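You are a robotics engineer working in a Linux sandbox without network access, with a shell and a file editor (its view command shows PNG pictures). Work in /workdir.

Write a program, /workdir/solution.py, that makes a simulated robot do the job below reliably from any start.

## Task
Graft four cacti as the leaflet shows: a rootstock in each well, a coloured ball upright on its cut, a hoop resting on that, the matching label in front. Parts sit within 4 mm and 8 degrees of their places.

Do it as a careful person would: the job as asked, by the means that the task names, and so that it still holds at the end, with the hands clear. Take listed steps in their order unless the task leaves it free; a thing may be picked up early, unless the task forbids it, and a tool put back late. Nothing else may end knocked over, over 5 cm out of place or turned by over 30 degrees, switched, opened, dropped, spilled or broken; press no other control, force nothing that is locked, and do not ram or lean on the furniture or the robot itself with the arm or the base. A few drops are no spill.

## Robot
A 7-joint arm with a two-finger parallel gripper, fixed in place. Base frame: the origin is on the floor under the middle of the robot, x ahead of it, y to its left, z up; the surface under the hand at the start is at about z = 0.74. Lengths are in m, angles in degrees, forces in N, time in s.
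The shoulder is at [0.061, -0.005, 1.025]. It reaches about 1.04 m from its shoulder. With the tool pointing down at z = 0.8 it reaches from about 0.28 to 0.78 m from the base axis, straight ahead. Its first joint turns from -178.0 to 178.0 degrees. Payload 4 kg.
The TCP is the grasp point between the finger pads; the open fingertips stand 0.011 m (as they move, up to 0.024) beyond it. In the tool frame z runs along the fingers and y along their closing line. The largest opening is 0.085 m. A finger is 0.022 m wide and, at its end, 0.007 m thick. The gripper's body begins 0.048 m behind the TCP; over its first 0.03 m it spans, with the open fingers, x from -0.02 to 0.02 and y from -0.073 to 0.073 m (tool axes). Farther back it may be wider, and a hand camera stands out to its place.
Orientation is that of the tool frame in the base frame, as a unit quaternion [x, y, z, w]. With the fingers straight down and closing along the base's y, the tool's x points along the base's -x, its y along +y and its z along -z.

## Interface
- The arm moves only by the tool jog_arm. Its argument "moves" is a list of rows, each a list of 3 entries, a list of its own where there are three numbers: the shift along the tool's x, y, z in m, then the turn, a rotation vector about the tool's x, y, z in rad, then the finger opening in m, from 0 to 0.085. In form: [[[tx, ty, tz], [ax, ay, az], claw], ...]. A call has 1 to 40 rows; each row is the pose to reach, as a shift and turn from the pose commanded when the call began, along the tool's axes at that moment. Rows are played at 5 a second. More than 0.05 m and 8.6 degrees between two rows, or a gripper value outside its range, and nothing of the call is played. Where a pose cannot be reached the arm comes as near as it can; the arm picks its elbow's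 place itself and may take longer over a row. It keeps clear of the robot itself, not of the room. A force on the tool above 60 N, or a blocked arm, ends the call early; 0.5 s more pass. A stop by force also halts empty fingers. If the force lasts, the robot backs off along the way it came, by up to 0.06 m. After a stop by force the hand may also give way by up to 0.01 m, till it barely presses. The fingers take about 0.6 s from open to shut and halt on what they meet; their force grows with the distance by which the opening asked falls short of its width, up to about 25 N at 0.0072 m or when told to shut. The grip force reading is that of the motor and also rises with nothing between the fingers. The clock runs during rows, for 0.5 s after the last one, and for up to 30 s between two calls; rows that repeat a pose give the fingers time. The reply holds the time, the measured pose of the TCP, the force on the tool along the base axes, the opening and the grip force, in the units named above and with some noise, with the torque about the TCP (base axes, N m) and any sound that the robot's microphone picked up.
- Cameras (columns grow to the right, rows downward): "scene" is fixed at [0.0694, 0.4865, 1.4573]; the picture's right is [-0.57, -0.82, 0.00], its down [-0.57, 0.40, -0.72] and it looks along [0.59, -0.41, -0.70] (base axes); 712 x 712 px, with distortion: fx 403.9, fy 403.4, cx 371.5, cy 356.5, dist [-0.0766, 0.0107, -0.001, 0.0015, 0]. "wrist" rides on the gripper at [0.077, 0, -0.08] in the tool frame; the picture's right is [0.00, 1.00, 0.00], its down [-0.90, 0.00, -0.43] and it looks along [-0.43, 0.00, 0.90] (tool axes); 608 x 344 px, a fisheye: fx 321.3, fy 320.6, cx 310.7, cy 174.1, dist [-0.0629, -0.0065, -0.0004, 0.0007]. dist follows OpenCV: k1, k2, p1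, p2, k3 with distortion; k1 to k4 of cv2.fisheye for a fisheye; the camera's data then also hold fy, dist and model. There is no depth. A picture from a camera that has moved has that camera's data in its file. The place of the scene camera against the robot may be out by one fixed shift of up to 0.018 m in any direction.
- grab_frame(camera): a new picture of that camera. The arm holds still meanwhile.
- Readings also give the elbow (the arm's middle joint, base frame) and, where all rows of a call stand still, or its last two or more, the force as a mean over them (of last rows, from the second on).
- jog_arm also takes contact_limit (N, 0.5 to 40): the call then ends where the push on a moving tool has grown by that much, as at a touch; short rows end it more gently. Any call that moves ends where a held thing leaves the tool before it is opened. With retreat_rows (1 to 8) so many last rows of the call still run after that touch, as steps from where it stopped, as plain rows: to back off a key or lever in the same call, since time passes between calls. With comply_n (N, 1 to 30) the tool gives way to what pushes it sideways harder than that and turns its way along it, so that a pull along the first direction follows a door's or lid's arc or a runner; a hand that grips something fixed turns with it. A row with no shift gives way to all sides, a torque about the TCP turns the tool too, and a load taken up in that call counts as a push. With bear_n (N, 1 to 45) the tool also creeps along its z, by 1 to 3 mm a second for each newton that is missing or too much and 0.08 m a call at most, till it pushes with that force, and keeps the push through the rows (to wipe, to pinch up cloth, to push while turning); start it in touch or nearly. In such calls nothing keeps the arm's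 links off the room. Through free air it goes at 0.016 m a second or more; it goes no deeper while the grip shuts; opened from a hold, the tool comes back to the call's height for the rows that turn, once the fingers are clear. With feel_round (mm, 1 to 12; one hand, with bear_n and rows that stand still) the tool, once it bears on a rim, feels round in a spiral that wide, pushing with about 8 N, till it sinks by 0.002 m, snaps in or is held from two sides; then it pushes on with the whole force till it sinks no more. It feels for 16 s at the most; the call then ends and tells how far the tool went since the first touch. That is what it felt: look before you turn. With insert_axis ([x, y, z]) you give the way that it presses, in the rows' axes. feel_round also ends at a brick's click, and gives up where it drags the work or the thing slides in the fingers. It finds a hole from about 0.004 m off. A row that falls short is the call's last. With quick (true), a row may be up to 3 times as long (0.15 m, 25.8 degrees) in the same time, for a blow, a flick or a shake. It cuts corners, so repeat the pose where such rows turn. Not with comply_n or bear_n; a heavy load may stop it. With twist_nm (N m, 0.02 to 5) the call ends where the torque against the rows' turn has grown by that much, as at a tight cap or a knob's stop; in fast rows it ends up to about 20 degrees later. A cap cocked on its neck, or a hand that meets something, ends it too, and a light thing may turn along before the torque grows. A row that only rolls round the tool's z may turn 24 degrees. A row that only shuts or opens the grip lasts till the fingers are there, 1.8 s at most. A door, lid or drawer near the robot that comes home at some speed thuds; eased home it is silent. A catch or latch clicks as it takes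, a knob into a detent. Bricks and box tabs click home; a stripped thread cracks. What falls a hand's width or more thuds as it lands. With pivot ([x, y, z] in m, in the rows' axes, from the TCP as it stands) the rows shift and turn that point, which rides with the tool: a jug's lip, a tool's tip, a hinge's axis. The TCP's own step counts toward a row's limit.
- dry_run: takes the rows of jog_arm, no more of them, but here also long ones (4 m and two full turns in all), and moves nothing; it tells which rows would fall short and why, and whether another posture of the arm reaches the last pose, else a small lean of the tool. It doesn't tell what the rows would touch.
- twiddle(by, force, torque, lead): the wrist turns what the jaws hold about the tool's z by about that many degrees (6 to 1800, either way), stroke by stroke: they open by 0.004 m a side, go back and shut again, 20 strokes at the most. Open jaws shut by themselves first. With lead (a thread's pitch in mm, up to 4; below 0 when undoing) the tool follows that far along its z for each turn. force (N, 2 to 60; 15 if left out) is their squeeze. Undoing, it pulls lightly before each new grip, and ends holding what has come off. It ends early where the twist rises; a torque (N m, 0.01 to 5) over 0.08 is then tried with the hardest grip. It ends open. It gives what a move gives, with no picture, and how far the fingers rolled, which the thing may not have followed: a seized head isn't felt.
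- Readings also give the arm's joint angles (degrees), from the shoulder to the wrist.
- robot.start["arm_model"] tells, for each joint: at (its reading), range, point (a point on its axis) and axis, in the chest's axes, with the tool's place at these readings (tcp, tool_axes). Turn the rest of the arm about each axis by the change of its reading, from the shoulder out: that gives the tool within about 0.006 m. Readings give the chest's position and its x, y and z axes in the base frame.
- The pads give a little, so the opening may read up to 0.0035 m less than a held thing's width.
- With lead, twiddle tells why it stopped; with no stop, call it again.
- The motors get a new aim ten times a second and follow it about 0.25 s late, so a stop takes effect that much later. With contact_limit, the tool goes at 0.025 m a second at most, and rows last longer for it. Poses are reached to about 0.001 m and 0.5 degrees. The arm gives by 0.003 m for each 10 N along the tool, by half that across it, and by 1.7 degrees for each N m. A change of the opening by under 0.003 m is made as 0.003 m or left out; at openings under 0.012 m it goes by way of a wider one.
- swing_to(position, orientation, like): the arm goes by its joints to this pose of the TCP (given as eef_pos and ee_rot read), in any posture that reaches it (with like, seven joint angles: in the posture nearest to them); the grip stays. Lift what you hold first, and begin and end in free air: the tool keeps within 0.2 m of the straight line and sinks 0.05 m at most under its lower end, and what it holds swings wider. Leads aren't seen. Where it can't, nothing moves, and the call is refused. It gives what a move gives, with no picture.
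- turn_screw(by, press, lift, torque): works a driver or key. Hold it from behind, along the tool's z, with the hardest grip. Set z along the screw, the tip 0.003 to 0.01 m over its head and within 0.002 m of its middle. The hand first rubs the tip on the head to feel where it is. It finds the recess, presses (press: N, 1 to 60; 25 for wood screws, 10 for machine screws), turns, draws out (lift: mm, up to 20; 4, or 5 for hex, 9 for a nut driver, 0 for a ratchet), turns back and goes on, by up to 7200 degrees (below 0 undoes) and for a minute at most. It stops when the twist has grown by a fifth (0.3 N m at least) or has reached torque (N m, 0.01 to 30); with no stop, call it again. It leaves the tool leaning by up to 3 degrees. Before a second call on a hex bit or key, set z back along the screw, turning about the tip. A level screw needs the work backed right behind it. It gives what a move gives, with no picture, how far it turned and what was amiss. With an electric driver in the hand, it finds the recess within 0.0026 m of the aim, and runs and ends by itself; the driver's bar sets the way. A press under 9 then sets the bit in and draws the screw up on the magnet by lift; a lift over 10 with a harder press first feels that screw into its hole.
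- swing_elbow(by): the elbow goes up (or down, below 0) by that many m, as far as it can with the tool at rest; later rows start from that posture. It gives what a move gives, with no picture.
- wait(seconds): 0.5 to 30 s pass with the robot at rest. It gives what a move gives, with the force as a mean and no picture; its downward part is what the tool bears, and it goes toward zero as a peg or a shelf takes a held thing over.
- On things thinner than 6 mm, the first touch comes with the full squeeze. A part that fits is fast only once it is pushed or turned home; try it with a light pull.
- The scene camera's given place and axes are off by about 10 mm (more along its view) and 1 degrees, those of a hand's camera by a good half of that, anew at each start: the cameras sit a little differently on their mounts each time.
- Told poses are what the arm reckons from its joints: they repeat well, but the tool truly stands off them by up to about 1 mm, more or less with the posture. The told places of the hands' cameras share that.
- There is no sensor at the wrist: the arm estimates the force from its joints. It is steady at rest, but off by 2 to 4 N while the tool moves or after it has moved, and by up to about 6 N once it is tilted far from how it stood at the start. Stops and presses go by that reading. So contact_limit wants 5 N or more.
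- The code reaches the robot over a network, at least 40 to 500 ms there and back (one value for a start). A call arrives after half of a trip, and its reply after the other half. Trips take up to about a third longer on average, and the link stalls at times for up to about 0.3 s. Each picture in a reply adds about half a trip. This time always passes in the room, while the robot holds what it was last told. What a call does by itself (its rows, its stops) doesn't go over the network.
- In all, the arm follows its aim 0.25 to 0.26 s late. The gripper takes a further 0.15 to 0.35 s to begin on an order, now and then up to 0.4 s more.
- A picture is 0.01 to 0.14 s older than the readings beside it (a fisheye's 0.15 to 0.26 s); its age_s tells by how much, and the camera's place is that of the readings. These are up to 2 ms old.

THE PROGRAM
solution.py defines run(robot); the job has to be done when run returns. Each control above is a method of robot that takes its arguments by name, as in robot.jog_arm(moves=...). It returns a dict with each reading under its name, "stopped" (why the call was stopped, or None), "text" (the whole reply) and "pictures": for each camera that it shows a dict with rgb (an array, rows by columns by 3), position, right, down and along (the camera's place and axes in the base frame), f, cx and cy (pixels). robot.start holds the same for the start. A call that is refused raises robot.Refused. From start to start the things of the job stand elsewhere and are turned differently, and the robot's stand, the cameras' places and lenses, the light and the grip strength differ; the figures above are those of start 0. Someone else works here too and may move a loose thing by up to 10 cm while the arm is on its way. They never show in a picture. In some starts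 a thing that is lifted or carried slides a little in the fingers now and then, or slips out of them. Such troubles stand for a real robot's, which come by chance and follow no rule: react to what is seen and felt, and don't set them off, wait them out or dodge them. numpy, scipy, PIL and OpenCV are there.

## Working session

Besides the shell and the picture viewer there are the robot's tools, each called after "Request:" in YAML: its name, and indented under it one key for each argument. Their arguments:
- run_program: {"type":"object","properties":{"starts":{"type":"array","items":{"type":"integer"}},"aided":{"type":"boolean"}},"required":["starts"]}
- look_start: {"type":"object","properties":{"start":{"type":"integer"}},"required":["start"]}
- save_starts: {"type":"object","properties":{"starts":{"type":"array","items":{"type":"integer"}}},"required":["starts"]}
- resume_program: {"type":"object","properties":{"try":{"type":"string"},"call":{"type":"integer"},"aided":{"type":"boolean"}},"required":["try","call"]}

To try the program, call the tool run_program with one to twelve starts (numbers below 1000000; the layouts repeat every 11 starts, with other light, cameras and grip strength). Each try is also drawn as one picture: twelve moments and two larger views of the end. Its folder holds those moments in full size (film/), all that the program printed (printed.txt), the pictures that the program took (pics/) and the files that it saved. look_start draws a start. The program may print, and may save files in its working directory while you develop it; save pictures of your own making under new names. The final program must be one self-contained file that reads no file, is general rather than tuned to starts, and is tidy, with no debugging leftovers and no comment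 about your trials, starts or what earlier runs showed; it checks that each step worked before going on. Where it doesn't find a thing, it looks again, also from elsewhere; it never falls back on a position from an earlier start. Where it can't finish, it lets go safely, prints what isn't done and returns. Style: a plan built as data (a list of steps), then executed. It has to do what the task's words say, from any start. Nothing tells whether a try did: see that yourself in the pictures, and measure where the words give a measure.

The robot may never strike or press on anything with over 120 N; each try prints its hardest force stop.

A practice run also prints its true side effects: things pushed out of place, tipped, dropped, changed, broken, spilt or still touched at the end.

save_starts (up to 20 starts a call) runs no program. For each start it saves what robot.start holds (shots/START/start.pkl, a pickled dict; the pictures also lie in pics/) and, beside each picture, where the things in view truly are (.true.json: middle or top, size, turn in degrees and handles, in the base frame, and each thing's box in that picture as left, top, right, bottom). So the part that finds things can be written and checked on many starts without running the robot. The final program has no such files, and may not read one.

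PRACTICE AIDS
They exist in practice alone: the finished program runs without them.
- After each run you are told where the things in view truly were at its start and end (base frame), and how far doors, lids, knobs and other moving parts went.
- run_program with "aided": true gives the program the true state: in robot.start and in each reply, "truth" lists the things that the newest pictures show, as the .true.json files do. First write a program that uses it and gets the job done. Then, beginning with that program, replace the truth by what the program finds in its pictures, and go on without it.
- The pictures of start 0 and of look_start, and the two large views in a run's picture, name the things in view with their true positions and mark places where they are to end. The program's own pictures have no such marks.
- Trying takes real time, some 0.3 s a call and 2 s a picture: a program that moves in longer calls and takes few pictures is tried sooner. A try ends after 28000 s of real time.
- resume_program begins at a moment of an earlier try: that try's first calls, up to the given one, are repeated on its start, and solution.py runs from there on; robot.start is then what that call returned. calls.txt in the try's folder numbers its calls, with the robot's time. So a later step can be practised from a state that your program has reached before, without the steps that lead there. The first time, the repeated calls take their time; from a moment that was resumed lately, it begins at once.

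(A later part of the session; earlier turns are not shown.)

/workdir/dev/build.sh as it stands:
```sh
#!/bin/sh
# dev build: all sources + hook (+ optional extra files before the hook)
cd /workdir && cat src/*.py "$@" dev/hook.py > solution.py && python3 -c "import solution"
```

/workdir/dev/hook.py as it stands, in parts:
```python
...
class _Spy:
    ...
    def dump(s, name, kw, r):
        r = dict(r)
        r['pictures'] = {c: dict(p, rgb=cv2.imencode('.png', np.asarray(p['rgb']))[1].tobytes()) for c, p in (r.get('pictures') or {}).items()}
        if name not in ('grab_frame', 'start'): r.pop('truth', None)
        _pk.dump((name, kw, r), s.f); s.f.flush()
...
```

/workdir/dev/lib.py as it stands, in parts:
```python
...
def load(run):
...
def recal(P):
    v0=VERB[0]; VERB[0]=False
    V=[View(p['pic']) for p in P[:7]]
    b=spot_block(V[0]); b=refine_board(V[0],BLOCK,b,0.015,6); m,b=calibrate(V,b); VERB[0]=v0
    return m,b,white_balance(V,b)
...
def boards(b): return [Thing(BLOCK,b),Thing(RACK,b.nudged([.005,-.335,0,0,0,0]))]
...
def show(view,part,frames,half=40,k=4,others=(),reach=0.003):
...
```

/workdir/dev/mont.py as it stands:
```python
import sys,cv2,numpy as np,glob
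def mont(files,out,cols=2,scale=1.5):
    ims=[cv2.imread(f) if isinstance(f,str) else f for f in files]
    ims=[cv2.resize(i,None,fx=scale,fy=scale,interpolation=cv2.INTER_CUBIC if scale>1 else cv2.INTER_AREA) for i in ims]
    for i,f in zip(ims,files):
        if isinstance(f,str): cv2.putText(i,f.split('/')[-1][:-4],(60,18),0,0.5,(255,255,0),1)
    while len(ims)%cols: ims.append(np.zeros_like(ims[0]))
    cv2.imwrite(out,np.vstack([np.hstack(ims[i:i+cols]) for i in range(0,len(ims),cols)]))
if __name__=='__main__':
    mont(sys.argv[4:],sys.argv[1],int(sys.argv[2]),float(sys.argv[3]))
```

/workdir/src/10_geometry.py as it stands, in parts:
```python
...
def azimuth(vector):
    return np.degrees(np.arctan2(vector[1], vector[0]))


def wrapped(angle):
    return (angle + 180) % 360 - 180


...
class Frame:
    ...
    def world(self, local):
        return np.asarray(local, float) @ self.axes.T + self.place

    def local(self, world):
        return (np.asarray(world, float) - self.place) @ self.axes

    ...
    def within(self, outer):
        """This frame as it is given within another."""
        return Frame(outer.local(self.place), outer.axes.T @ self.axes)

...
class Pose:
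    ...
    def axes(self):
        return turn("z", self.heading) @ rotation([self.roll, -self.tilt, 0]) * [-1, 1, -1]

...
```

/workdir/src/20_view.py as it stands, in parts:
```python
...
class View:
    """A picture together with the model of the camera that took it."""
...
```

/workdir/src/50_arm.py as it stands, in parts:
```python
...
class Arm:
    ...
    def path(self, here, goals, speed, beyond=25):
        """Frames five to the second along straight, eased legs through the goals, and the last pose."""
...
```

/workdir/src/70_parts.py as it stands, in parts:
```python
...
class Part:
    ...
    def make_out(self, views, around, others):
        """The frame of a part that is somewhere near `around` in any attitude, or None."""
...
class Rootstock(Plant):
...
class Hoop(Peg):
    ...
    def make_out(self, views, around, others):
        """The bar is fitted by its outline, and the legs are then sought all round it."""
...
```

```bash
cd /workdir && dev/build.sh && cat dev/hook.py | head -80; cat dev/fallplan.py; cat dev/lib.py
```

```text
# ---- development hook
import pickle as _pk, traceback as _tb
_out = []
def note(*a):
    if not _out: _out.append(open('out.txt', 'w'))
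    with np.printoptions(precision=3, suppress=True, linewidth=200):
        print(*[round(float(x), 4) if isinstance(x, (float, np.floating)) else x for x in a], file=_out[0], flush=True)
Frame.__repr__ = lambda s: 'F(%.4f %.4f %.4f y%.1f l%.1f)' % (*s.place, s.yaw, s.lean)
Pose.__repr__ = lambda s: 'P(%.4f %.4f %.4f h%.1f t%.1f)' % (*s.place, s.heading, s.tilt)
class _Spy:
    def __init__(s, robot):
        s.r = robot; s.start = robot.start; s.Refused = robot.Refused; s.n = 0
        s.f = open('log.pkl', 'wb'); s.dump('start', {}, robot.start); s.calls = open('moves.txt', 'w')
    def dump(s, name, kw, r):
        r = dict(r)
        r['pictures'] = {c: dict(p, rgb=cv2.imencode('.png', np.asarray(p['rgb']))[1].tobytes()) for c, p in (r.get('pictures') or {}).items()}
        if name not in ('grab_frame', 'start'): r.pop('truth', None)
        _pk.dump((name, kw, r), s.f); s.f.flush()
    def __getattr__(s, name):
        def call(**kw):
            r = getattr(s.r, name)(**kw); s.n += 1; s.dump(name, kw, r)
            if name == 'grab_frame':
                _Spy.truth = r.get('truth'); note('  [pic %d]' % s.n)
            elif 'eef_pos' in r:
                print(s.n, name, r['clock'], r['eef_pos'], r['joint angles'], r['wrist_force'], r['opening'], r['grasp_force'], r.get('heard', ''), (r['stopped'] or '')[:60], file=s.calls, flush=True)
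                if r.get('heard') or (r['stopped'] and 'as was asked' not in r['stopped']): note('  [call %d]' % s.n, r.get('heard'), r['stopped'])
            return r
        return call
_Spy.truth = None
def truly(part, frame):
    name, mid = {'Rootstock': ('root', 0), 'Ball': (part.colour + ' cactus', .002), 'Hoop': ('hoop', -.062), 'Label': (part.colour + ' plant', -.02)}[type(part).__name__]
    near = frame.world([0, 0, mid])
    T = [t for t in (_Spy.truth or []) if name in t['name']]
    if not T: return ''
    t = min(T, key=lambda t: np.linalg.norm(np.array(t['centre']) - near))
    return 'TRUE-est %s yaw %s tilt %s' % (np.round((np.array(t['centre']) - near) * 1000, 1), t['yaw'], t['tilt'])
_run = run
def run(robot):
    try: _run(_Spy(robot))
    except Exception: note(_tb.format_exc()); raise
# offline: random fallen parts, is there a way?
exec(open('/workdir/dev/lib.py').read()); exec(open('/workdir/dev/fake.py').read())
import time,collections
def job(a):
    name,seed=a; dice=np.random.default_rng(seed); s=[0,2,3,4,6,7,8,9,10,1,5][seed%11]
    done={'pot':0,'ball':4,'hoop':8,'label':12}[name]+dice.integers(4 if s not in(1,5) else 1); b=fake_bench(s,done); part=PLAN[done].part
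    b.loose.remove(min((t for t in b.loose if t.kind==part),key=lambda t:apart(t.frame.place,b.block.place)))
    while True:
        lo,hi={'pot':((-.15,-.2),(.15,.4)),'ball':((-.24,-.2),(.1,.45))}.get(name,((-.22,-.5),(.08,.2))); x,y=dice.uniform(lo,hi)
        lean=dice.choice([52,70,89,102,129,180]) if name=='ball' else part.lying_lean
        f=Frame(np.zeros(3),turn('z',dice.uniform(0,360))@turn('x' if name=='hoop' else 'y',lean))
        for level in (TABLE,RACK.top,BLOCK.top):
            g=Frame(b.block.world([x,y,level])-at_height(f.world(part.middle),f.world(part.shape.points)[:,2].min()),f.axes)
            if b.rooms(g.world(part.shape.points)).min()>-1e-4: break
        else: continue
        if level==TABLE or b.rooms(b.block.world([[x,y,level-.002]]))[1:3].min()<0: break
    t=Thing(part,g); b.loose.append(t); seq=''; t0=time.time()
    for i in range(4):
        if not relocate(b,t,*remedies(b,t)): seq+='X'; break
        k=[n for n in NOTES if 'relocate' in n[0]][-1][5][0]; seq+=k
        if k=='s': break
        t=Thing(part,b.berth.pose.frame.carrying(b.grip.held)); b.loose.append(t)
    return seq,time.time()-t0,'L%d done%d (%.3f %.3f) z%.3f lean%d top%.0f'%(s,done,x,y,level,lean,wrapped(azimuth(g.axes[:,2])-b.block.yaw))
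import multiprocessing as mp
with mp.Pool(2) as pool:
    for name in sys.argv[2:]:
        R=pool.map(job,[(name,i) for i in range(int(sys.argv[1]))],1); print(name,collections.Counter(r[0] for r in R),'%.0fs'%max(r[1] for r in R),*[r[0]+' '+r[2] for r in R if r[0][-1]!='s'],sep='\n  ',flush=True)
import glob,pickle,sys,os,json
import numpy as np, cv2
sys.path.insert(0,'/workdir/dev')
from mont import mont
np.set_printoptions(precision=4,suppress=True,linewidth=200)
def note(*a):
    if VERB[0]: print(*a)
VERB=[True]
def truly(*a): return ""
for f in sorted(glob.glob('/workdir/src/*.py')):
    exec(compile(open(f).read(),f,'exec'),globals())
Frame.__repr__ = lambda s: 'F(%.4f %.4f %.4f y%.1f l%.1f)' % (*s.place, s.yaw, s.lean)
Pose.__repr__ = lambda s: 'P(%.4f %.4f %.4f h%.1f t%.1f)' % (*s.place, s.heading, s.tilt)
def load(run):
    out=[]
    with open('/workdir/runs/%s/log.pkl'%run,'rb') as f:
        while True:
            try: n,kw,r=pickle.load(f)
            except EOFError: break
            for c,p in r.get('pictures',{}).items():
                p['rgb']=cv2.imdecode(np.frombuffer(p['rgb'],np.uint8),1)
            out.append((n,kw,r))
    return out
def pics(run):
    L=load(run); out=[]; last=L[0][2]
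    for i,(n,kw,r) in enumerate(L):
        if 'eef_pos' in r: last=r
        if n=='grab_frame' and 'wrist' in r['pictures']:
            out.append(dict(i=i,pic=r['pictures']['wrist'],reading=last,truth=r.get('truth')))
    import re
    n=[int(x) for x in re.findall(r'pic (\d+)',open('/workdir/runs/%s/out.txt'%run).read().split('calib')[0])][-7:]
    return L,[p for p in out if p['i']>=n[0]]
def bgr(rgb): return np.clip(rgb,0,255).astype(np.uint8)[...,::-1].copy()
def draw(im,view,frame,shape,col=(0,255,0),k=1):
    for s in shape.solids:
        p,n=silhouette(view,frame,s)
        for q in (view.project(frame.world(p))+.5)*k-.5: cv2.circle(im,tuple(np.round(q).astype(int)),0 if k<2 else 1,col,-1)
def recal(P):
    v0=VERB[0]; VERB[0]=False
    V=[View(p['pic']) for p in P[:7]]
    b=spot_block(V[0]); b=refine_board(V[0],BLOCK,b,0.015,6); m,b=calibrate(V,b); VERB[0]=v0
    return m,b,white_balance(V,b)
def hand(p): return Frame(np.array(p['reading']['eef_pos']),Rotation.from_quat(p['reading']['ee_rot']).as_matrix())
def nearest(p,key,at):
    T=[t for t in p['truth'] if key in t['name']]
    return min(T,key=lambda t:np.linalg.norm((np.array(t['centre'])-at)[:2])) if T else None
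def boards(b): return [Thing(BLOCK,b),Thing(RACK,b.nudged([.005,-.335,0,0,0,0]))]
def kind_of(t):
    n=t['name']; c=n.split()[0]
    return Rootstock() if 'root' in n else Hoop() if 'hoop' in n else Ball(c) if 'ball' in n else Label(c)
MID={'Rootstock':0,'Ball':.002,'Hoop':-.062,'Label':-.02}
OLD=['009_start0']+['010_start%d'%s for s in range(1,7)]+['011_start%d'%s for s in range(7,13)]
def show(view,part,frames,half=40,k=4,others=(),reach=0.003):
    c=view.project(frames[0].world(part.middle)); x0,y0=np.round(c-half).astype(int)
    M=np.float32([[k,0,-x0*k+(k-1)/2],[0,k,-y0*k+(k-1)/2]]); im=cv2.warpAffine(bgr(view.rgb),M,(2*half*k,2*half*k),flags=cv2.INTER_CUBIC)
    for f,col in zip(frames,[(0,255,0),(255,255,0),(255,0,255)]):
        for s in part.shape.solids:
            p,n=silhouette(view,f,s); w=f.world(p); px=view.project(w)
            vis=~view.hidden(w+0.0005*n@view.axes[:,:2].T,[Thing(part,f),*others])
            for q in px[vis]@M[:,:2].T+M[:,2]: cv2.circle(im,tuple(np.round(q).astype(int)),1 if k>2 else 0,col,-1)
    return im
def true_things(P,b,skip):
    out=[]
    for t in {(t['name'],tuple(np.round(t['centre'],3))):t for p in P for t in p['truth']}.values():
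        k=kind_of(t)
        if t['tilt']<5 and not (skip and t['centre']==skip['centre']): out.append(Thing(k,Frame.upright(*t['centre'][:2],b.yaw,t['centre'][2]-MID[type(k).__name__])))
    return out
```

Request:
run_program:
  starts: [3012,3014,3017]
  aided: true

```text
start 3012: the program ran to its end; ended at 1112 s after 466 calls; force stops 0; side effects: none; picture: runs/032_start3012/film.png
truly, at the start (base frame, m): potted rootstock middle [0.765, 0.01, 0.785], turned -131.0 degrees; red cactus ball middle [0.626, 0.108, 0.753], turned -100.0 degrees; grafting hoop middle [0.542, -0.381, 0.812], turned -10.0 degrees; red plant label middle [0.445, -0.412, 0.782], turned -100.0 degrees; potted rootstock middle [0.646, 0.195, 0.785], turned -80.0 degrees; yellow cactus ball middle [0.549, 0.118, 0.753], turned 4.0 degrees; grafting hoop middle [0.533, -0.43, 0.812], turned -10.0 degrees; yellow plant label middle [0.427, -0.51, 0.782], turned -100.0 degrees; potted rootstock middle [0.725, 0.107, 0.785], turned 52.0 degrees; pink cactus ball middle [0.695, 0.331, 0.753], turned -103.0 degrees; grafting hoop middle [0.524, -0.479, 0.812], turned -10.0 degrees; pink plant label middle [0.454, -0.363, 0.782], turned -100.0 degrees; potted rootstock middle [0.854, 0.117, 0.785], turned 62.0 degrees; orange cactus ball middle [0.448, 0.108, 0.753], turned -133.0 degrees; grafting hoop middle [0.515, -0.528, 0.812], turned -10.0 degrees; orange plant label middle [0.436, -0.461, 0.782], turned -100.0 degrees
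truly, at the end (base frame, m): potted rootstock middle [0.577, -0.161, 0.795], turned 44.0 degrees; red cactus ball middle [0.606, -0.004, 0.853], turned -126.0 degrees; grafting hoop middle [0.606, -0.004, 0.818], turned -10.0 degrees; red plant label middle [0.541, 0.008, 0.788], turned -100.0 degrees; potted rootstock middle [0.591, -0.082, 0.795], turned -106.0 degrees; yellow cactus ball middle [0.591, -0.083, 0.853], turned -10.0 degrees; grafting hoop middle [0.592, -0.083, 0.818], turned -10.0 degrees; yellow plant label middle [0.526, -0.071, 0.788], turned -100.0 degrees; potted rootstock middle [0.563, -0.24, 0.795], turned 12.0 degrees; pink cactus ball middle [0.577, -0.162, 0.853], turned -158.0 degrees; grafting hoop middle [0.577, -0.162, 0.818], turned -10.0 degrees; pink plant label middle [0.512, -0.15, 0.788], turned -100.0 degrees; potted rootstock middle [0.606, -0.004, 0.795], turned 22.0 degrees; orange cactus ball middle [0.563, -0.241, 0.853], turned -172.0 degrees; grafting hoop middle [0.563, -0.24, 0.818], turned -11.0 degrees; orange plant label middle [0.498, -0.229, 0.788], turned -100.0 degrees
Trouble with the rootstock at well 4: it is no longer there.
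Trouble with the yellow ball at well 2: it slipped out of the fingers.
All four cacti are grafted.

start 3014: the program ran to its end; ended at 1349 s after 575 calls; force stops 0; side effects: none; picture: runs/032_start3014/film.png
truly, at the start (base frame, m): potted rootstock middle [0.776, -0.052, 0.785], turned -69.0 degrees; red cactus ball middle [0.553, 0.107, 0.753], turned -122.0 degrees; grafting hoop middle [0.553, -0.415, 0.812], turned -13.0 degrees; red plant label middle [0.455, -0.442, 0.782], turned -103.0 degrees; potted rootstock middle [0.714, 0.206, 0.785], turned -80.0 degrees; yellow cactus ball middle [0.619, 0.06, 0.753], turned -114.0 degrees; grafting hoop middle [0.542, -0.464, 0.812], turned -13.0 degrees; yellow plant label middle [0.432, -0.539, 0.782], turned -103.0 degrees; potted rootstock middle [0.782, 0.088, 0.785], turned -95.0 degrees; pink cactus ball middle [0.577, 0.167, 0.753], turned -79.0 degrees; grafting hoop middle [0.53, -0.513, 0.812], turned -13.0 degrees; pink plant label middle [0.466, -0.393, 0.782], turned -103.0 degrees; potted rootstock middle [0.842, 0.152, 0.785], turned -110.0 degrees; orange cactus ball middle [0.538, 0.05, 0.753], turned -127.0 degrees; grafting hoop middle [0.519, -0.561, 0.812], turned -13.0 degrees; orange plant label middle [0.443, -0.49, 0.782], turned -103.0 degrees
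truly, at the end (base frame, m): potted rootstock middle [0.58, -0.275, 0.795], turned -112.0 degrees; red cactus ball middle [0.635, -0.042, 0.853], turned -135.0 degrees; grafting hoop middle [0.635, -0.041, 0.818], turned -13.0 degrees; red plant label middle [0.57, -0.027, 0.788], turned -103.0 degrees; potted rootstock middle [0.617, -0.119, 0.795], turned 89.0 degrees; yellow cactus ball middle [0.616, -0.12, 0.853], turned 69.0 degrees; grafting hoop middle [0.617, -0.12, 0.818], turned -13.0 degrees; yellow plant label middle [0.552, -0.104, 0.788], turned -103.0 degrees; potted rootstock middle [0.599, -0.198, 0.795], turned -92.0 degrees; pink cactus ball middle [0.599, -0.198, 0.853], turned -122.0 degrees; grafting hoop middle [0.598, -0.197, 0.818], turned -13.0 degrees; pink plant label middle [0.534, -0.183, 0.788], turned -103.0 degrees; potted rootstock middle [0.635, -0.041, 0.795], turned -168.0 degrees; orange cactus ball middle [0.58, -0.276, 0.853], turned -170.0 degrees; grafting hoop middle [0.581, -0.276, 0.818], turned -14.0 degrees; orange plant label middle [0.517, -0.261, 0.788], turned -103.0 degrees
Trouble with the rootstock at well 2: it slipped out of the fingers.
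Trouble with the hoop at well 1: it slipped out of the fingers.
Trouble with the hoop at well 3: it slipped out of the fingers.
Trouble with the hoop at well 4: it slipped out of the fingers.
All four cacti are grafted.

start 3017: the program ran to its end; ended at 831 s after 390 calls; force stops 0; side effects: none; picture: runs/032_start3017/film.png
truly, at the start (base frame, m): potted rootstock middle [0.659, 0.135, 0.785], turned 145.0 degrees; red cactus ball middle [0.509, 0.131, 0.753], turned -168.0 degrees; grafting hoop middle [0.539, -0.38, 0.812], turned -10.0 degrees; red plant label middle [0.442, -0.411, 0.782], turned -100.0 degrees; potted rootstock middle [0.656, 0.247, 0.785], turned -100.0 degrees; yellow cactus ball middle [0.585, 0.113, 0.753], turned -108.0 degrees; grafting hoop middle [0.53, -0.429, 0.812], turned -10.0 degrees; yellow plant label middle [0.424, -0.51, 0.782], turned -100.0 degrees; potted rootstock middle [0.788, 0.091, 0.785], turned -134.0 degrees; pink cactus ball middle [0.594, 0.328, 0.753], turned 55.0 degrees; grafting hoop middle [0.521, -0.479, 0.812], turned -10.0 degrees; pink plant label middle [0.451, -0.362, 0.782], turned -100.0 degrees; potted rootstock middle [0.85, 0.169, 0.785], turned -97.0 degrees; orange cactus ball middle [0.443, 0.119, 0.753], turned -70.0 degrees; grafting hoop middle [0.512, -0.528, 0.812], turned -10.0 degrees; orange plant label middle [0.433, -0.461, 0.782], turned -100.0 degrees
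truly, at the end (base frame, m): potted rootstock middle [0.559, -0.238, 0.795], turned 104.0 degrees; red cactus ball middle [0.601, -0.003, 0.853], turned -178.0 degrees; grafting hoop middle [0.601, -0.003, 0.818], turned -10.0 degrees; red plant label middle [0.536, 0.008, 0.788], turned -100.0 degrees; potted rootstock middle [0.587, -0.081, 0.795], turned -126.0 degrees; yellow cactus ball middle [0.587, -0.083, 0.853], turned -163.0 degrees; grafting hoop middle [0.587, -0.082, 0.818], turned -10.0 degrees; yellow plant label middle [0.522, -0.071, 0.788], turned -100.0 degrees; potted rootstock middle [0.573, -0.159, 0.795], turned -130.0 degrees; pink cactus ball middle [0.574, -0.162, 0.853], turned 15.0 degrees; grafting hoop middle [0.573, -0.16, 0.818], turned -10.0 degrees; pink plant label middle [0.508, -0.149, 0.788], turned -100.0 degrees; potted rootstock middle [0.603, -0.002, 0.795], turned -154.0 degrees; orange cactus ball middle [0.558, -0.239, 0.853], turned -110.0 degrees; grafting hoop middle [0.559, -0.24, 0.818], turned -10.0 degrees; orange plant label middle [0.494, -0.228, 0.788], turned -100.0 degrees
All four cacti are grafted.
```

```bash
cd /workdir && ls runs/031_start3012/pics | head -20; cat runs/031_start3012/pics/004_wrist.json 2>/dev/null || cat $(ls runs/031_start3012/pics/*.json | sed -n 4p); sed -n 30,100p runs/031_start3012/calls.txt | tr '\n' ';'; cat dev/mont.py; cat dev/drops.py; cat dev/inject.py
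```

```text
000_scene.json
000_scene.png
000_wrist.json
000_wrist.png
001_scene.json
001_scene.png
005_wrist.json
005_wrist.png
007_wrist.json
007_wrist.png
010_wrist.json
010_wrist.png
012_wrist.json
012_wrist.png
016_wrist.json
016_wrist.png
019_wrist.json
019_wrist.png
021_wrist.json
021_wrist.png
{"position": [0.4969, -0.1331, 1.0813], "right": [-0.1739, 0.9847, -0.0038], "down": [0.8876, 0.1584, 0.4325], "along": [0.4265, 0.0718, -0.9017], "f": 321.3, "cx": 310.7, "cy": 174.1, "fy": 320.6, "dist": [-0.0629, -0.0065, -0.0004, 0.0007], "model": "fisheye", "age_s": 0.178}30 76.3 s grab_frame;31 78.7 s jog_arm;32 81.1 s jog_arm;33 83.0 s jog_arm;34 85.0 s jog_arm;35 86.8 s jog_arm;36 91.4 s jog_arm;37 92.8 s swing_elbow;38 93.1 s grab_frame;39 95.6 s jog_arm;40 95.9 s grab_frame;41 100.5 s jog_arm;42 100.7 s grab_frame;43 104.0 s jog_arm;44 104.3 s grab_frame;45 105.8 s jog_arm;46 108.2 s jog_arm;47 108.4 s grab_frame;48 117.3 s jog_arm;49 118.3 s jog_arm;50 120.8 s swing_elbow;51 121.0 s grab_frame;52 130.1 s jog_arm;53 131.0 s jog_arm;54 133.3 s swing_elbow;55 133.6 s grab_frame;56 134.8 s jog_arm;57 139.0 s jog_arm;58 139.3 s grab_frame;59 141.9 s jog_arm;60 142.2 s grab_frame;61 149.9 s jog_arm;62 150.2 s grab_frame;63 151.6 s jog_arm;64 156.2 s jog_arm;65 159.1 s jog_arm;66 159.3 s grab_frame;67 161.8 s jog_arm;68 166.6 s jog_arm;69 166.8 s grab_frame;70 168.1 s jog_arm;71 171.3 s jog_arm;72 176.2 s jog_arm;73 178.3 s jog_arm;74 180.3 s jog_arm;75 182.3 s jog_arm;76 185.9 s jog_arm;77 186.9 s swing_elbow;78 187.2 s grab_frame;79 189.7 s jog_arm;80 189.9 s grab_frame;81 194.6 s jog_arm;82 194.8 s grab_frame;83 200.1 s jog_arm;84 200.3 s grab_frame;85 201.7 s jog_arm;86 206.2 s jog_arm;87 209.0 s jog_arm;88 209.3 s grab_frame;89 211.8 s jog_arm;90 216.5 s jog_arm;91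 216.8 s grab_frame;92 218.1 s jog_arm;93 221.3 s jog_arm;94 226.2 s jog_arm;95 228.3 s jog_arm;96 230.3 s jog_arm;97 232.2 s jog_arm;98 236.2 s jog_arm;99 237.3 s swing_elbow;100 237.6 s grab_frame;import sys,cv2,numpy as np,glob
def mont(files,out,cols=2,scale=1.5):
    ims=[cv2.imread(f) if isinstance(f,str) else f for f in files]
    ims=[cv2.resize(i,None,fx=scale,fy=scale,interpolation=cv2.INTER_CUBIC if scale>1 else cv2.INTER_AREA) for i in ims]
    for i,f in zip(ims,files):
        if isinstance(f,str): cv2.putText(i,f.split('/')[-1][:-4],(60,18),0,0.5,(255,255,0),1)
    while len(ims)%cols: ims.append(np.zeros_like(ims[0]))
    cv2.imwrite(out,np.vstack([np.hstack(ims[i:i+cols]) for i in range(0,len(ims),cols)]))
if __name__=='__main__':
    mont(sys.argv[4:],sys.argv[1],int(sys.argv[2]),float(sys.argv[3]))
exec(open('/workdir/dev/lib.py').read())
for d in sorted(sum([glob.glob('/workdir/runs/'+a+('' if 'start' in a else '_*')) for a in sys.argv[1:]],[])):
    run=d.split('/')[-1]; L=load(run); g=None; n=0; prev=L[0][2]
    for i,(name,kw,r) in enumerate(L):
        if 'eef_pos' not in r: continue
        if r['stopped'] and 'left the tool' in r['stopped'] and g:
            w=g['opening']; key='root' if w>.04 else 'ball' if w>.025 else 'hoop' if w>.01 else 'label'
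            nxt=next((x[2] for x in L[i:] if x[2].get('truth')),None)
            t=nxt and nearest(nxt,key,np.array(r['eef_pos']))
            dd=np.array(r['eef_pos'])-g['eef_pos']
            print(run,'call',i,'grip#',n,key,'F%.0f'%g['grasp_force'],'after %.1fs'%(r['clock']-g['clock']),'up %.0f across %.0f'%(dd[2]*1e3,np.hypot(*dd[:2])*1e3),r['stopped'][11:17],'/%d'%len(kw['moves']),'open',r['opening'],t and ((np.array(t['centre'])-r['eef_pos'])[:2].round(3),t['centre'][2],t['tilt']))
            g=None
        elif r['grasp_force']>5 and r['opening']>.0015 and g is None and prev['grasp_force']<5: g=r; n+=1
        elif r['grasp_force']<5: g=None
        prev=r
# ---- development: make held parts fall
import os as _os
_RATES = dict(Rootstock=RATE_POT, Ball=RATE_BALL, Hoop=RATE_HOOP, Label=RATE_LABEL)
_carry, _play = Bench.carry, Arm.play
_drop = dict(left=None, count=0)
def _carry_dropping(self, goal, corners):
    dice = _drop.setdefault('dice', np.random.default_rng(int(abs(self.mount[0]) * 1e9)))
    if _drop['count'] < MOST_DROPS and dice.random() < _RATES[type(self.arm.load.part).__name__] * (1 if self.arm.hand.carrying(self.arm.load.held).lean < 10 else 0.2):
        _drop.update(left=int(dice.random() < 0.7), at=dice.random())
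    _carry(self, goal, corners)
def _play_dropping(self, goals, speed, beyond=25, **options):
    if self.load is None: _drop['left'] = None
    if _drop['left'] is None: return _play(self, goals, speed, beyond, **options)
    if _drop['left'] > 0:
        _drop['left'] -= 1; return _play(self, goals, speed, beyond, **options)
    _drop['left'] = None; _drop['count'] += 1
    frames, last = self.path(self.pose, goals, speed, beyond)
    k = int(_drop['at'] * len(frames)); frames = (frames + frames[-1:] * 4)[:k + 3]
    note('  !! DROP', self.load.part, k, frames[-1])
    opens = [self.opening] * k + [min(self.load.width + 0.006, 0.085)] * 6 + [self.opening] * 4
    frames += frames[-1:] * 7
    for first in range(0, len(frames), 40):
        batch = frames[first:first + 40]
        rows = [[row.place.tolist(), Rotation.from_matrix(row.axes).as_rotvec().tolist(), o] for row, o in zip((frame.within(self.aim) for frame in batch), opens[first:])]
        self.reading = self.robot.jog_arm(moves=rows); self.aim = batch[-1]
        if self.reading['stopped']: break
    self.adopt_measured(); self.load = None
    raise Trouble("it slipped out of the fingers")
Bench.carry, Arm.play = _carry_dropping, _play_dropping
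```

```bash
cd /workdir && cat > dev/raw.py <<'E'
# loader for the pictures of unaided runs
def rawpics(run):
    out=[]
    for f in sorted(glob.glob('/workdir/runs/%s/pics/*_wrist.json'%run),key=lambda f:int(os.path.basename(f).split('_')[0])):
        p=json.load(open(f)); p['rgb']=cv2.imread(f[:-4]+'png')[...,::-1]
        out.append(dict(i=int(os.path.basename(f).split('_')[0]),pic=p,f=f[:-4]+'png'))
    return out[1:]
E
cat > dev/tmp.py <<'E'
exec(open('/workdir/dev/lib.py').read()); exec(open('/workdir/dev/raw.py').read())
P=rawpics(sys.argv[1]); m,b,bal=recal(P); print(b)
lo,hi=map(int,sys.argv[2:4])
for k,p in enumerate(P):
    if lo<=k<hi:
        v=View(p['pic'],m,bal); print(k,p['i'],(b.local(v.place)*1000).round(),'az %.0f'%wrapped(azimuth(v.axes[:,0])-b.yaw+90))
E
export OMP_NUM_THREADS=1; python3 dev/tmp.py 031_start3012 7 60
```

```text
F(0.5850 -0.1210 0.0000 y-10.3 l0.0)
7 26 [-173. -330.  993.] az 180
8 29 [ -91.  257. 1040.] az -156
9 31 [ -88.  231. 1051.] az -80
10 34 [183. 114. 958.] az -60
11 39 [183. 114. 874.] az -60
12 50 [-151.   70.  989.] az 180
13 52 [-152.  -70.  988.] az 179
14 55 [ -88.  231. 1051.] az -80
15 57 [  46.   33. 1018.] az -121
16 61 [ -37. -129. 1011.] az -120
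17 66 [ -21.  100. 1011.] az 149
18 71 [  87.  -19. 1009.] az -121
19 75 [ 173.   66. 1010.] az -31
20 77 [ 166. -111. 1010.] az -60
21 80 [121. 185. 945.] az -70
22 85 [122. 185. 861.] az -70
23 88 [ -24. -186.  915.] az -110
24 99 [-151.   70.  988.] az 180
25 102 [-151.  -70.  989.] az 180
26 104 [ -88.  231. 1050.] az -81
27 107 [ 40. 262. 944.] az -60
28 111 [ 40. 261. 860.] az -60
29 115 [ -13. -109.  917.] az -101
30 125 [-152.   70.  989.] az 180
31 128 [-152.  -70.  988.] az 180
32 130 [ -88.  231. 1049.] az -80
33 132 [262. 283. 967.] az -1
34 137 [262. 284. 884.] az -0
35 140 [ 23.   8. 938.] az -56
36 151 [-152.   69.  988.] az 180
37 153 [-151.  -70.  988.] az 180
38 155 [ -88.  231. 1050.] az -81
39 157 [ -36.   56. 1019.] az -120
40 161 [ -37. -128. 1012.] az -121
41 164 [ -20.   99. 1011.] az 150
42 168 [  89.  -18. 1009.] az -121
43 171 [ 174.   66. 1010.] az -30
44 173 [ 167. -112. 1010.] az -60
45 179 [-151.   70.  989.] az 180
46 181 [-151.  -70.  989.] az 180
47 183 [ -88.  231. 1050.] az -81
48 189 [-152.   70.  988.] az 179
49 191 [-151.  -69.  988.] az 179
50 193 [ -88.  232. 1050.] az -81
51 198 [-151.   70.  989.] az 180
52 201 [-151.  -70.  989.] az 180
53 203 [ -88.  231. 1050.] az -80
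54 205 [-122.  291. 1020.] az -120
55 207 [-186.  193. 1019.] az -121
56 210 [-180.  406. 1019.] az -121
57 212 [ -25.  195. 1019.] az -120
58 216 [ -27.  408. 1018.] az -61
59 219 [ 108.  197. 1020.] az -61
```

```bash
cd /workdir && cat > dev/tmp2.py <<'E'
exec(open('/workdir/dev/lib.py').read()); exec(open('/workdir/dev/raw.py').read())
P=rawpics('031_start3012'); m,b,bal=recal(P)
V=[View(p['pic'],m,bal,boards(b)) for p in P[16:21]]
part=Rootstock(); f=part.make_out(V,b.world([.08,0,.77]),[])
print(f, f.within(b), f.within(b).axes[:,2])
pickle.dump((f.within(b).place,f.within(b).axes),open('/tmp/pot3012.pkl','wb'))
mont([show(v,part,[f],150,2) for v in V],'/workdir/v/m1.png',3,.8)
E
export OMP_NUM_THREADS=1; python3 dev/tmp2.py
```

```text
   fits [(F(0.6638 -0.1327 0.7641 y174.5 l85.4), np.float64(0.5482233502538071), np.int64(216)), (F(0.6638 -0.1327 0.7641 y-176.8 l85.4), np.float64(0.5482233502538071), np.int64(216)), (F(0.6638 -0.1327 0.7641 y-12.7 l85.4), np.float64(0.5482233502538071), np.int64(216))]
   fit rootstock 5 F(0.6637 -0.1327 0.7641 y174.5 l85.3) 0.5544303797468354 moved [-0.0112 -0.0102  0.0009] 
F(0.6637 -0.1327 0.7641 y174.5 l85.3) F(0.0796 0.0026 0.7641 y-175.2 l85.3) [ 0.0786 -0.9936  0.0815]
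```

View /workdir/v/m1.png

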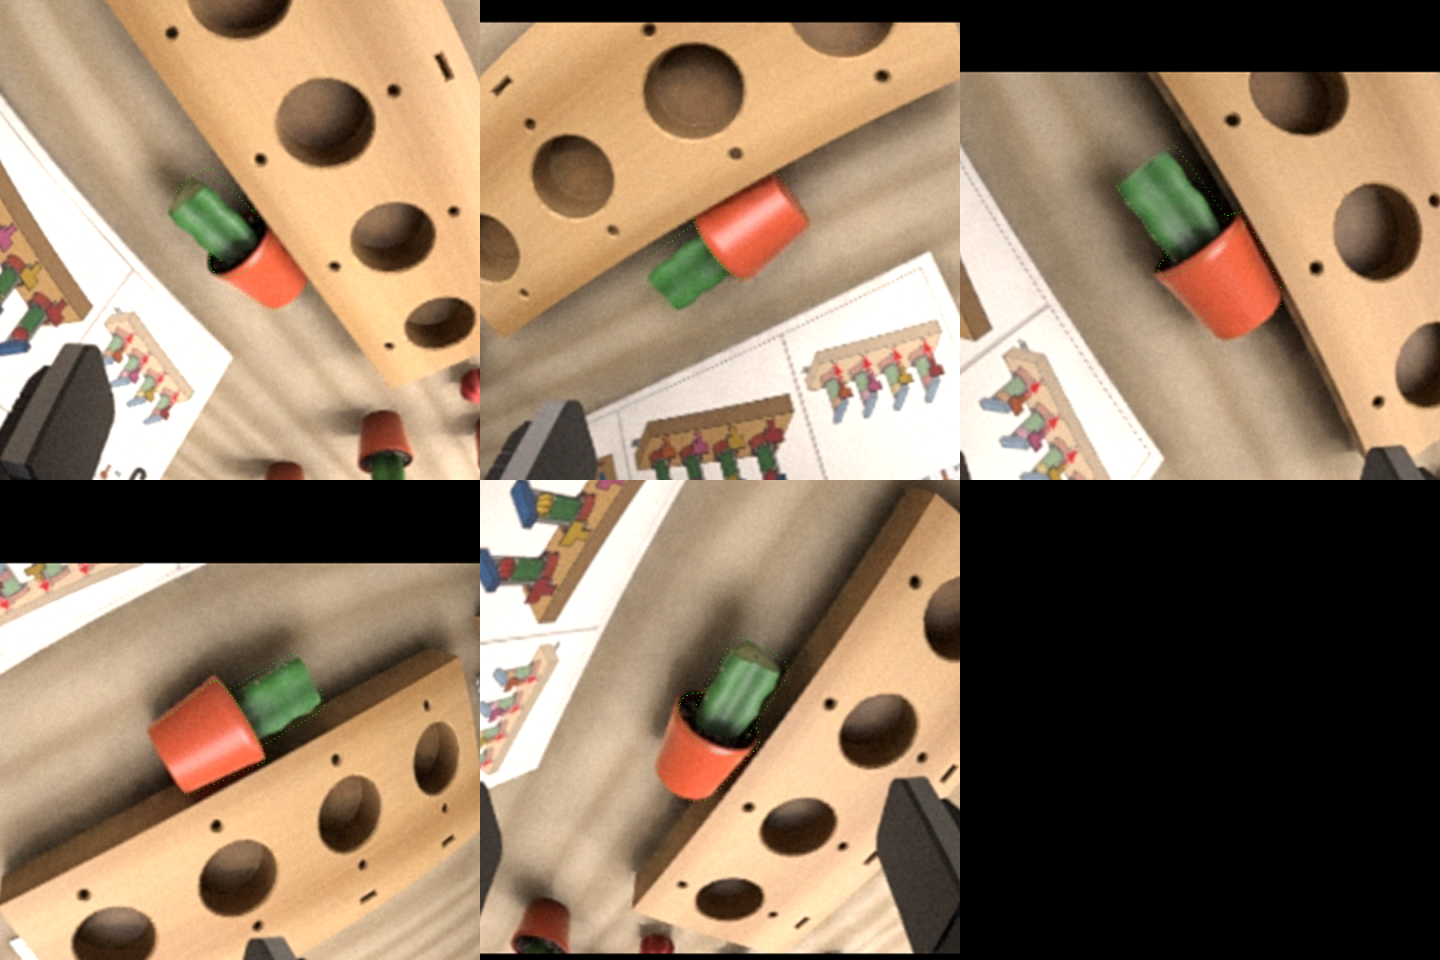

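```bash
cd /workdir && export OMP_NUM_THREADS=1; python3 dev/tmp.py 031_start3014 62 150 | awk '{printf "%s | ", $0; if (NR%3==0) print ""}'
```

```text
F(0.6077 -0.1585 0.0000 y-13.2 l0.0) | 62 257 [-179. -336.  985.] az -180 | 63 259 [-109. -315.  982.] az 180 | 
64 266 [-114.   35.  993.] az 180 | 65 276 [-158.   64.  985.] az -180 | 66 278 [-157.  -76.  985.] az -180 | 
67 281 [-177. -336.  986.] az -180 | 68 283 [-109. -366.  982.] az -180 | 69 292 [-158.   64.  985.] az 180 | 
70 294 [-158.  -76.  985.] az -180 | 71 297 [-178. -336.  985.] az 180 | 72 299 [-113.  -79. 1020.] az -120 | 
73 302 [ -59. -198. 1009.] az -120 | 74 305 [ -29.   34. 1010.] az 150 | 75 307 [  78.  -99. 1010.] az -89 | 
76 311 [ 181.  -22. 1010.] az -60 | 77 313 [ 150. -197. 1010.] az -30 | 78 315 [-114.  -80. 1020.] az -120 | 
79 318 [-126. -116. 1010.] az -120 | 80 322 [-129.  119. 1010.] az 150 | 81 327 [  -6.   -3. 1009.] az -120 | 
82 330 [  85.   96. 1010.] az -30 | 83 332 [  83.  -88. 1009.] az -90 | 84 334 [-80. -42. 990.] az -151 | 
85 337 [ 27. -64. 989.] az -61 | 86 340 [ 50.  42. 989.] az 29 | 87 345 [-56.  66. 989.] az 119 | 
88 349 [-136. -214. 1010.] az -120 | 89 353 [ -93.   17. 1010.] az 150 | 90 358 [   4. -125. 1009.] az -120 | 
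91 361 [ 106.  -45. 1009.] az 0 | 92 363 [  74. -225. 1009.] az -90 | 93 370 [-158.   64.  985.] az 180 | 
94 372 [-158.  -75.  985.] az 180 | 95 374 [ -82.  225. 1050.] az -80 | 96 377 [-136. -214. 1008.] az -120 | 
97 381 [ -93.   17. 1010.] az 150 | 98 385 [   4. -124. 1010.] az -119 | 99 388 [ 106.  -45. 1009.] az 0 | 
100 390 [  75. -225. 1010.] az -90 | 101 393 [ -75. -155.  963.] az -163 | 102 396 [  27. -199.  963.] az -72 | 
103 399 [ 70. -98. 963.] az 17 | 104 403 [-30. -55. 963.] az 107 | 105 406 [-27.  68. 938.] az 96 | 
106 411 [-157.   65.  986.] az 180 | 107 416 [-158.  -76.  986.] az 180 | 108 418 [ -81.  225. 1050.] az -80 | 
109 420 [ -41.  -10. 1019.] az -120 | 110 423 [-129. -117. 1010.] az -120 | 111 427 [-132.  119. 1009.] az 150 | 
112 431 [  -9.   -3. 1010.] az -119 | 113 436 [  83.   94. 1009.] az -30 | 114 438 [  80.  -93. 1009.] az -120 | 
115 440 [-81. -41. 988.] az -151 | 116 443 [ 26. -64. 989.] az -61 | 117 446 [ 49.  43. 988.] az 29 | 
118 450 [-58.  66. 988.] az 119 | 119 453 [-43.  54. 946.] az 109 | 120 459 [-157.   66.  986.] az 180 | 
121 463 [-157.  -76.  986.] az 180 | 122 465 [ -81.  225. 1049.] az -80 | 123 467 [ -41.  -16. 1019.] az -120 | 
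124 470 [-130. -116. 1010.] az -120 | 125 474 [-132.  118. 1011.] az 150 | 126 477 [ -10.   -4. 1010.] az -120 | 
127 481 [  82.   94. 1010.] az -30 | 128 483 [  79.  -93. 1010.] az -120 | 129 486 [-80. -42. 990.] az -151 | 
130 489 [ 27. -65. 990.] az -61 | 131 492 [ 50.  43. 989.] az 29 | 132 496 [-57.  65. 990.] az 119 | 
133 499 [-23.  67. 941.] az 90 | 134 504 [-158.   64.  986.] az 180 | 135 509 [-157.  -76.  985.] az -180 | 
136 511 [ -81.  224. 1049.] az -79 | 137 513 [ -44.  -11. 1020.] az -119 | 138 516 [-132. -116. 1009.] az -120 | 
139 520 [-133.  120. 1009.] az 150 | 140 524 [ -10.   -2. 1009.] az -119 | 141 527 [  81.   96. 1010.] az -30 | 
142 529 [  79.  -92. 1010.] az -120 | 143 531 [-81. -41. 989.] az -151 | 144 535 [ 27. -64. 990.] az -61 | 
145 538 [ 49.  42. 990.] az 29 | 146 542 [-57.  66. 989.] az 119 | 147 545 [-30.  67. 938.] az 98 | 
148 550 [-157.   64.  985.] az 180 | 149 554 [-158.  -76.  985.] az 180 | 
```

```bash
cd /workdir && d=runs/031_start3014/pics; python3 dev/mont.py v/m1.png 3 0.9 $(for i in 276 278 283 292 294 297 327 334 358 393 406 453 499 545 554; do echo $d/${i}_wrist.png; done)
```

```text
(no output)
```

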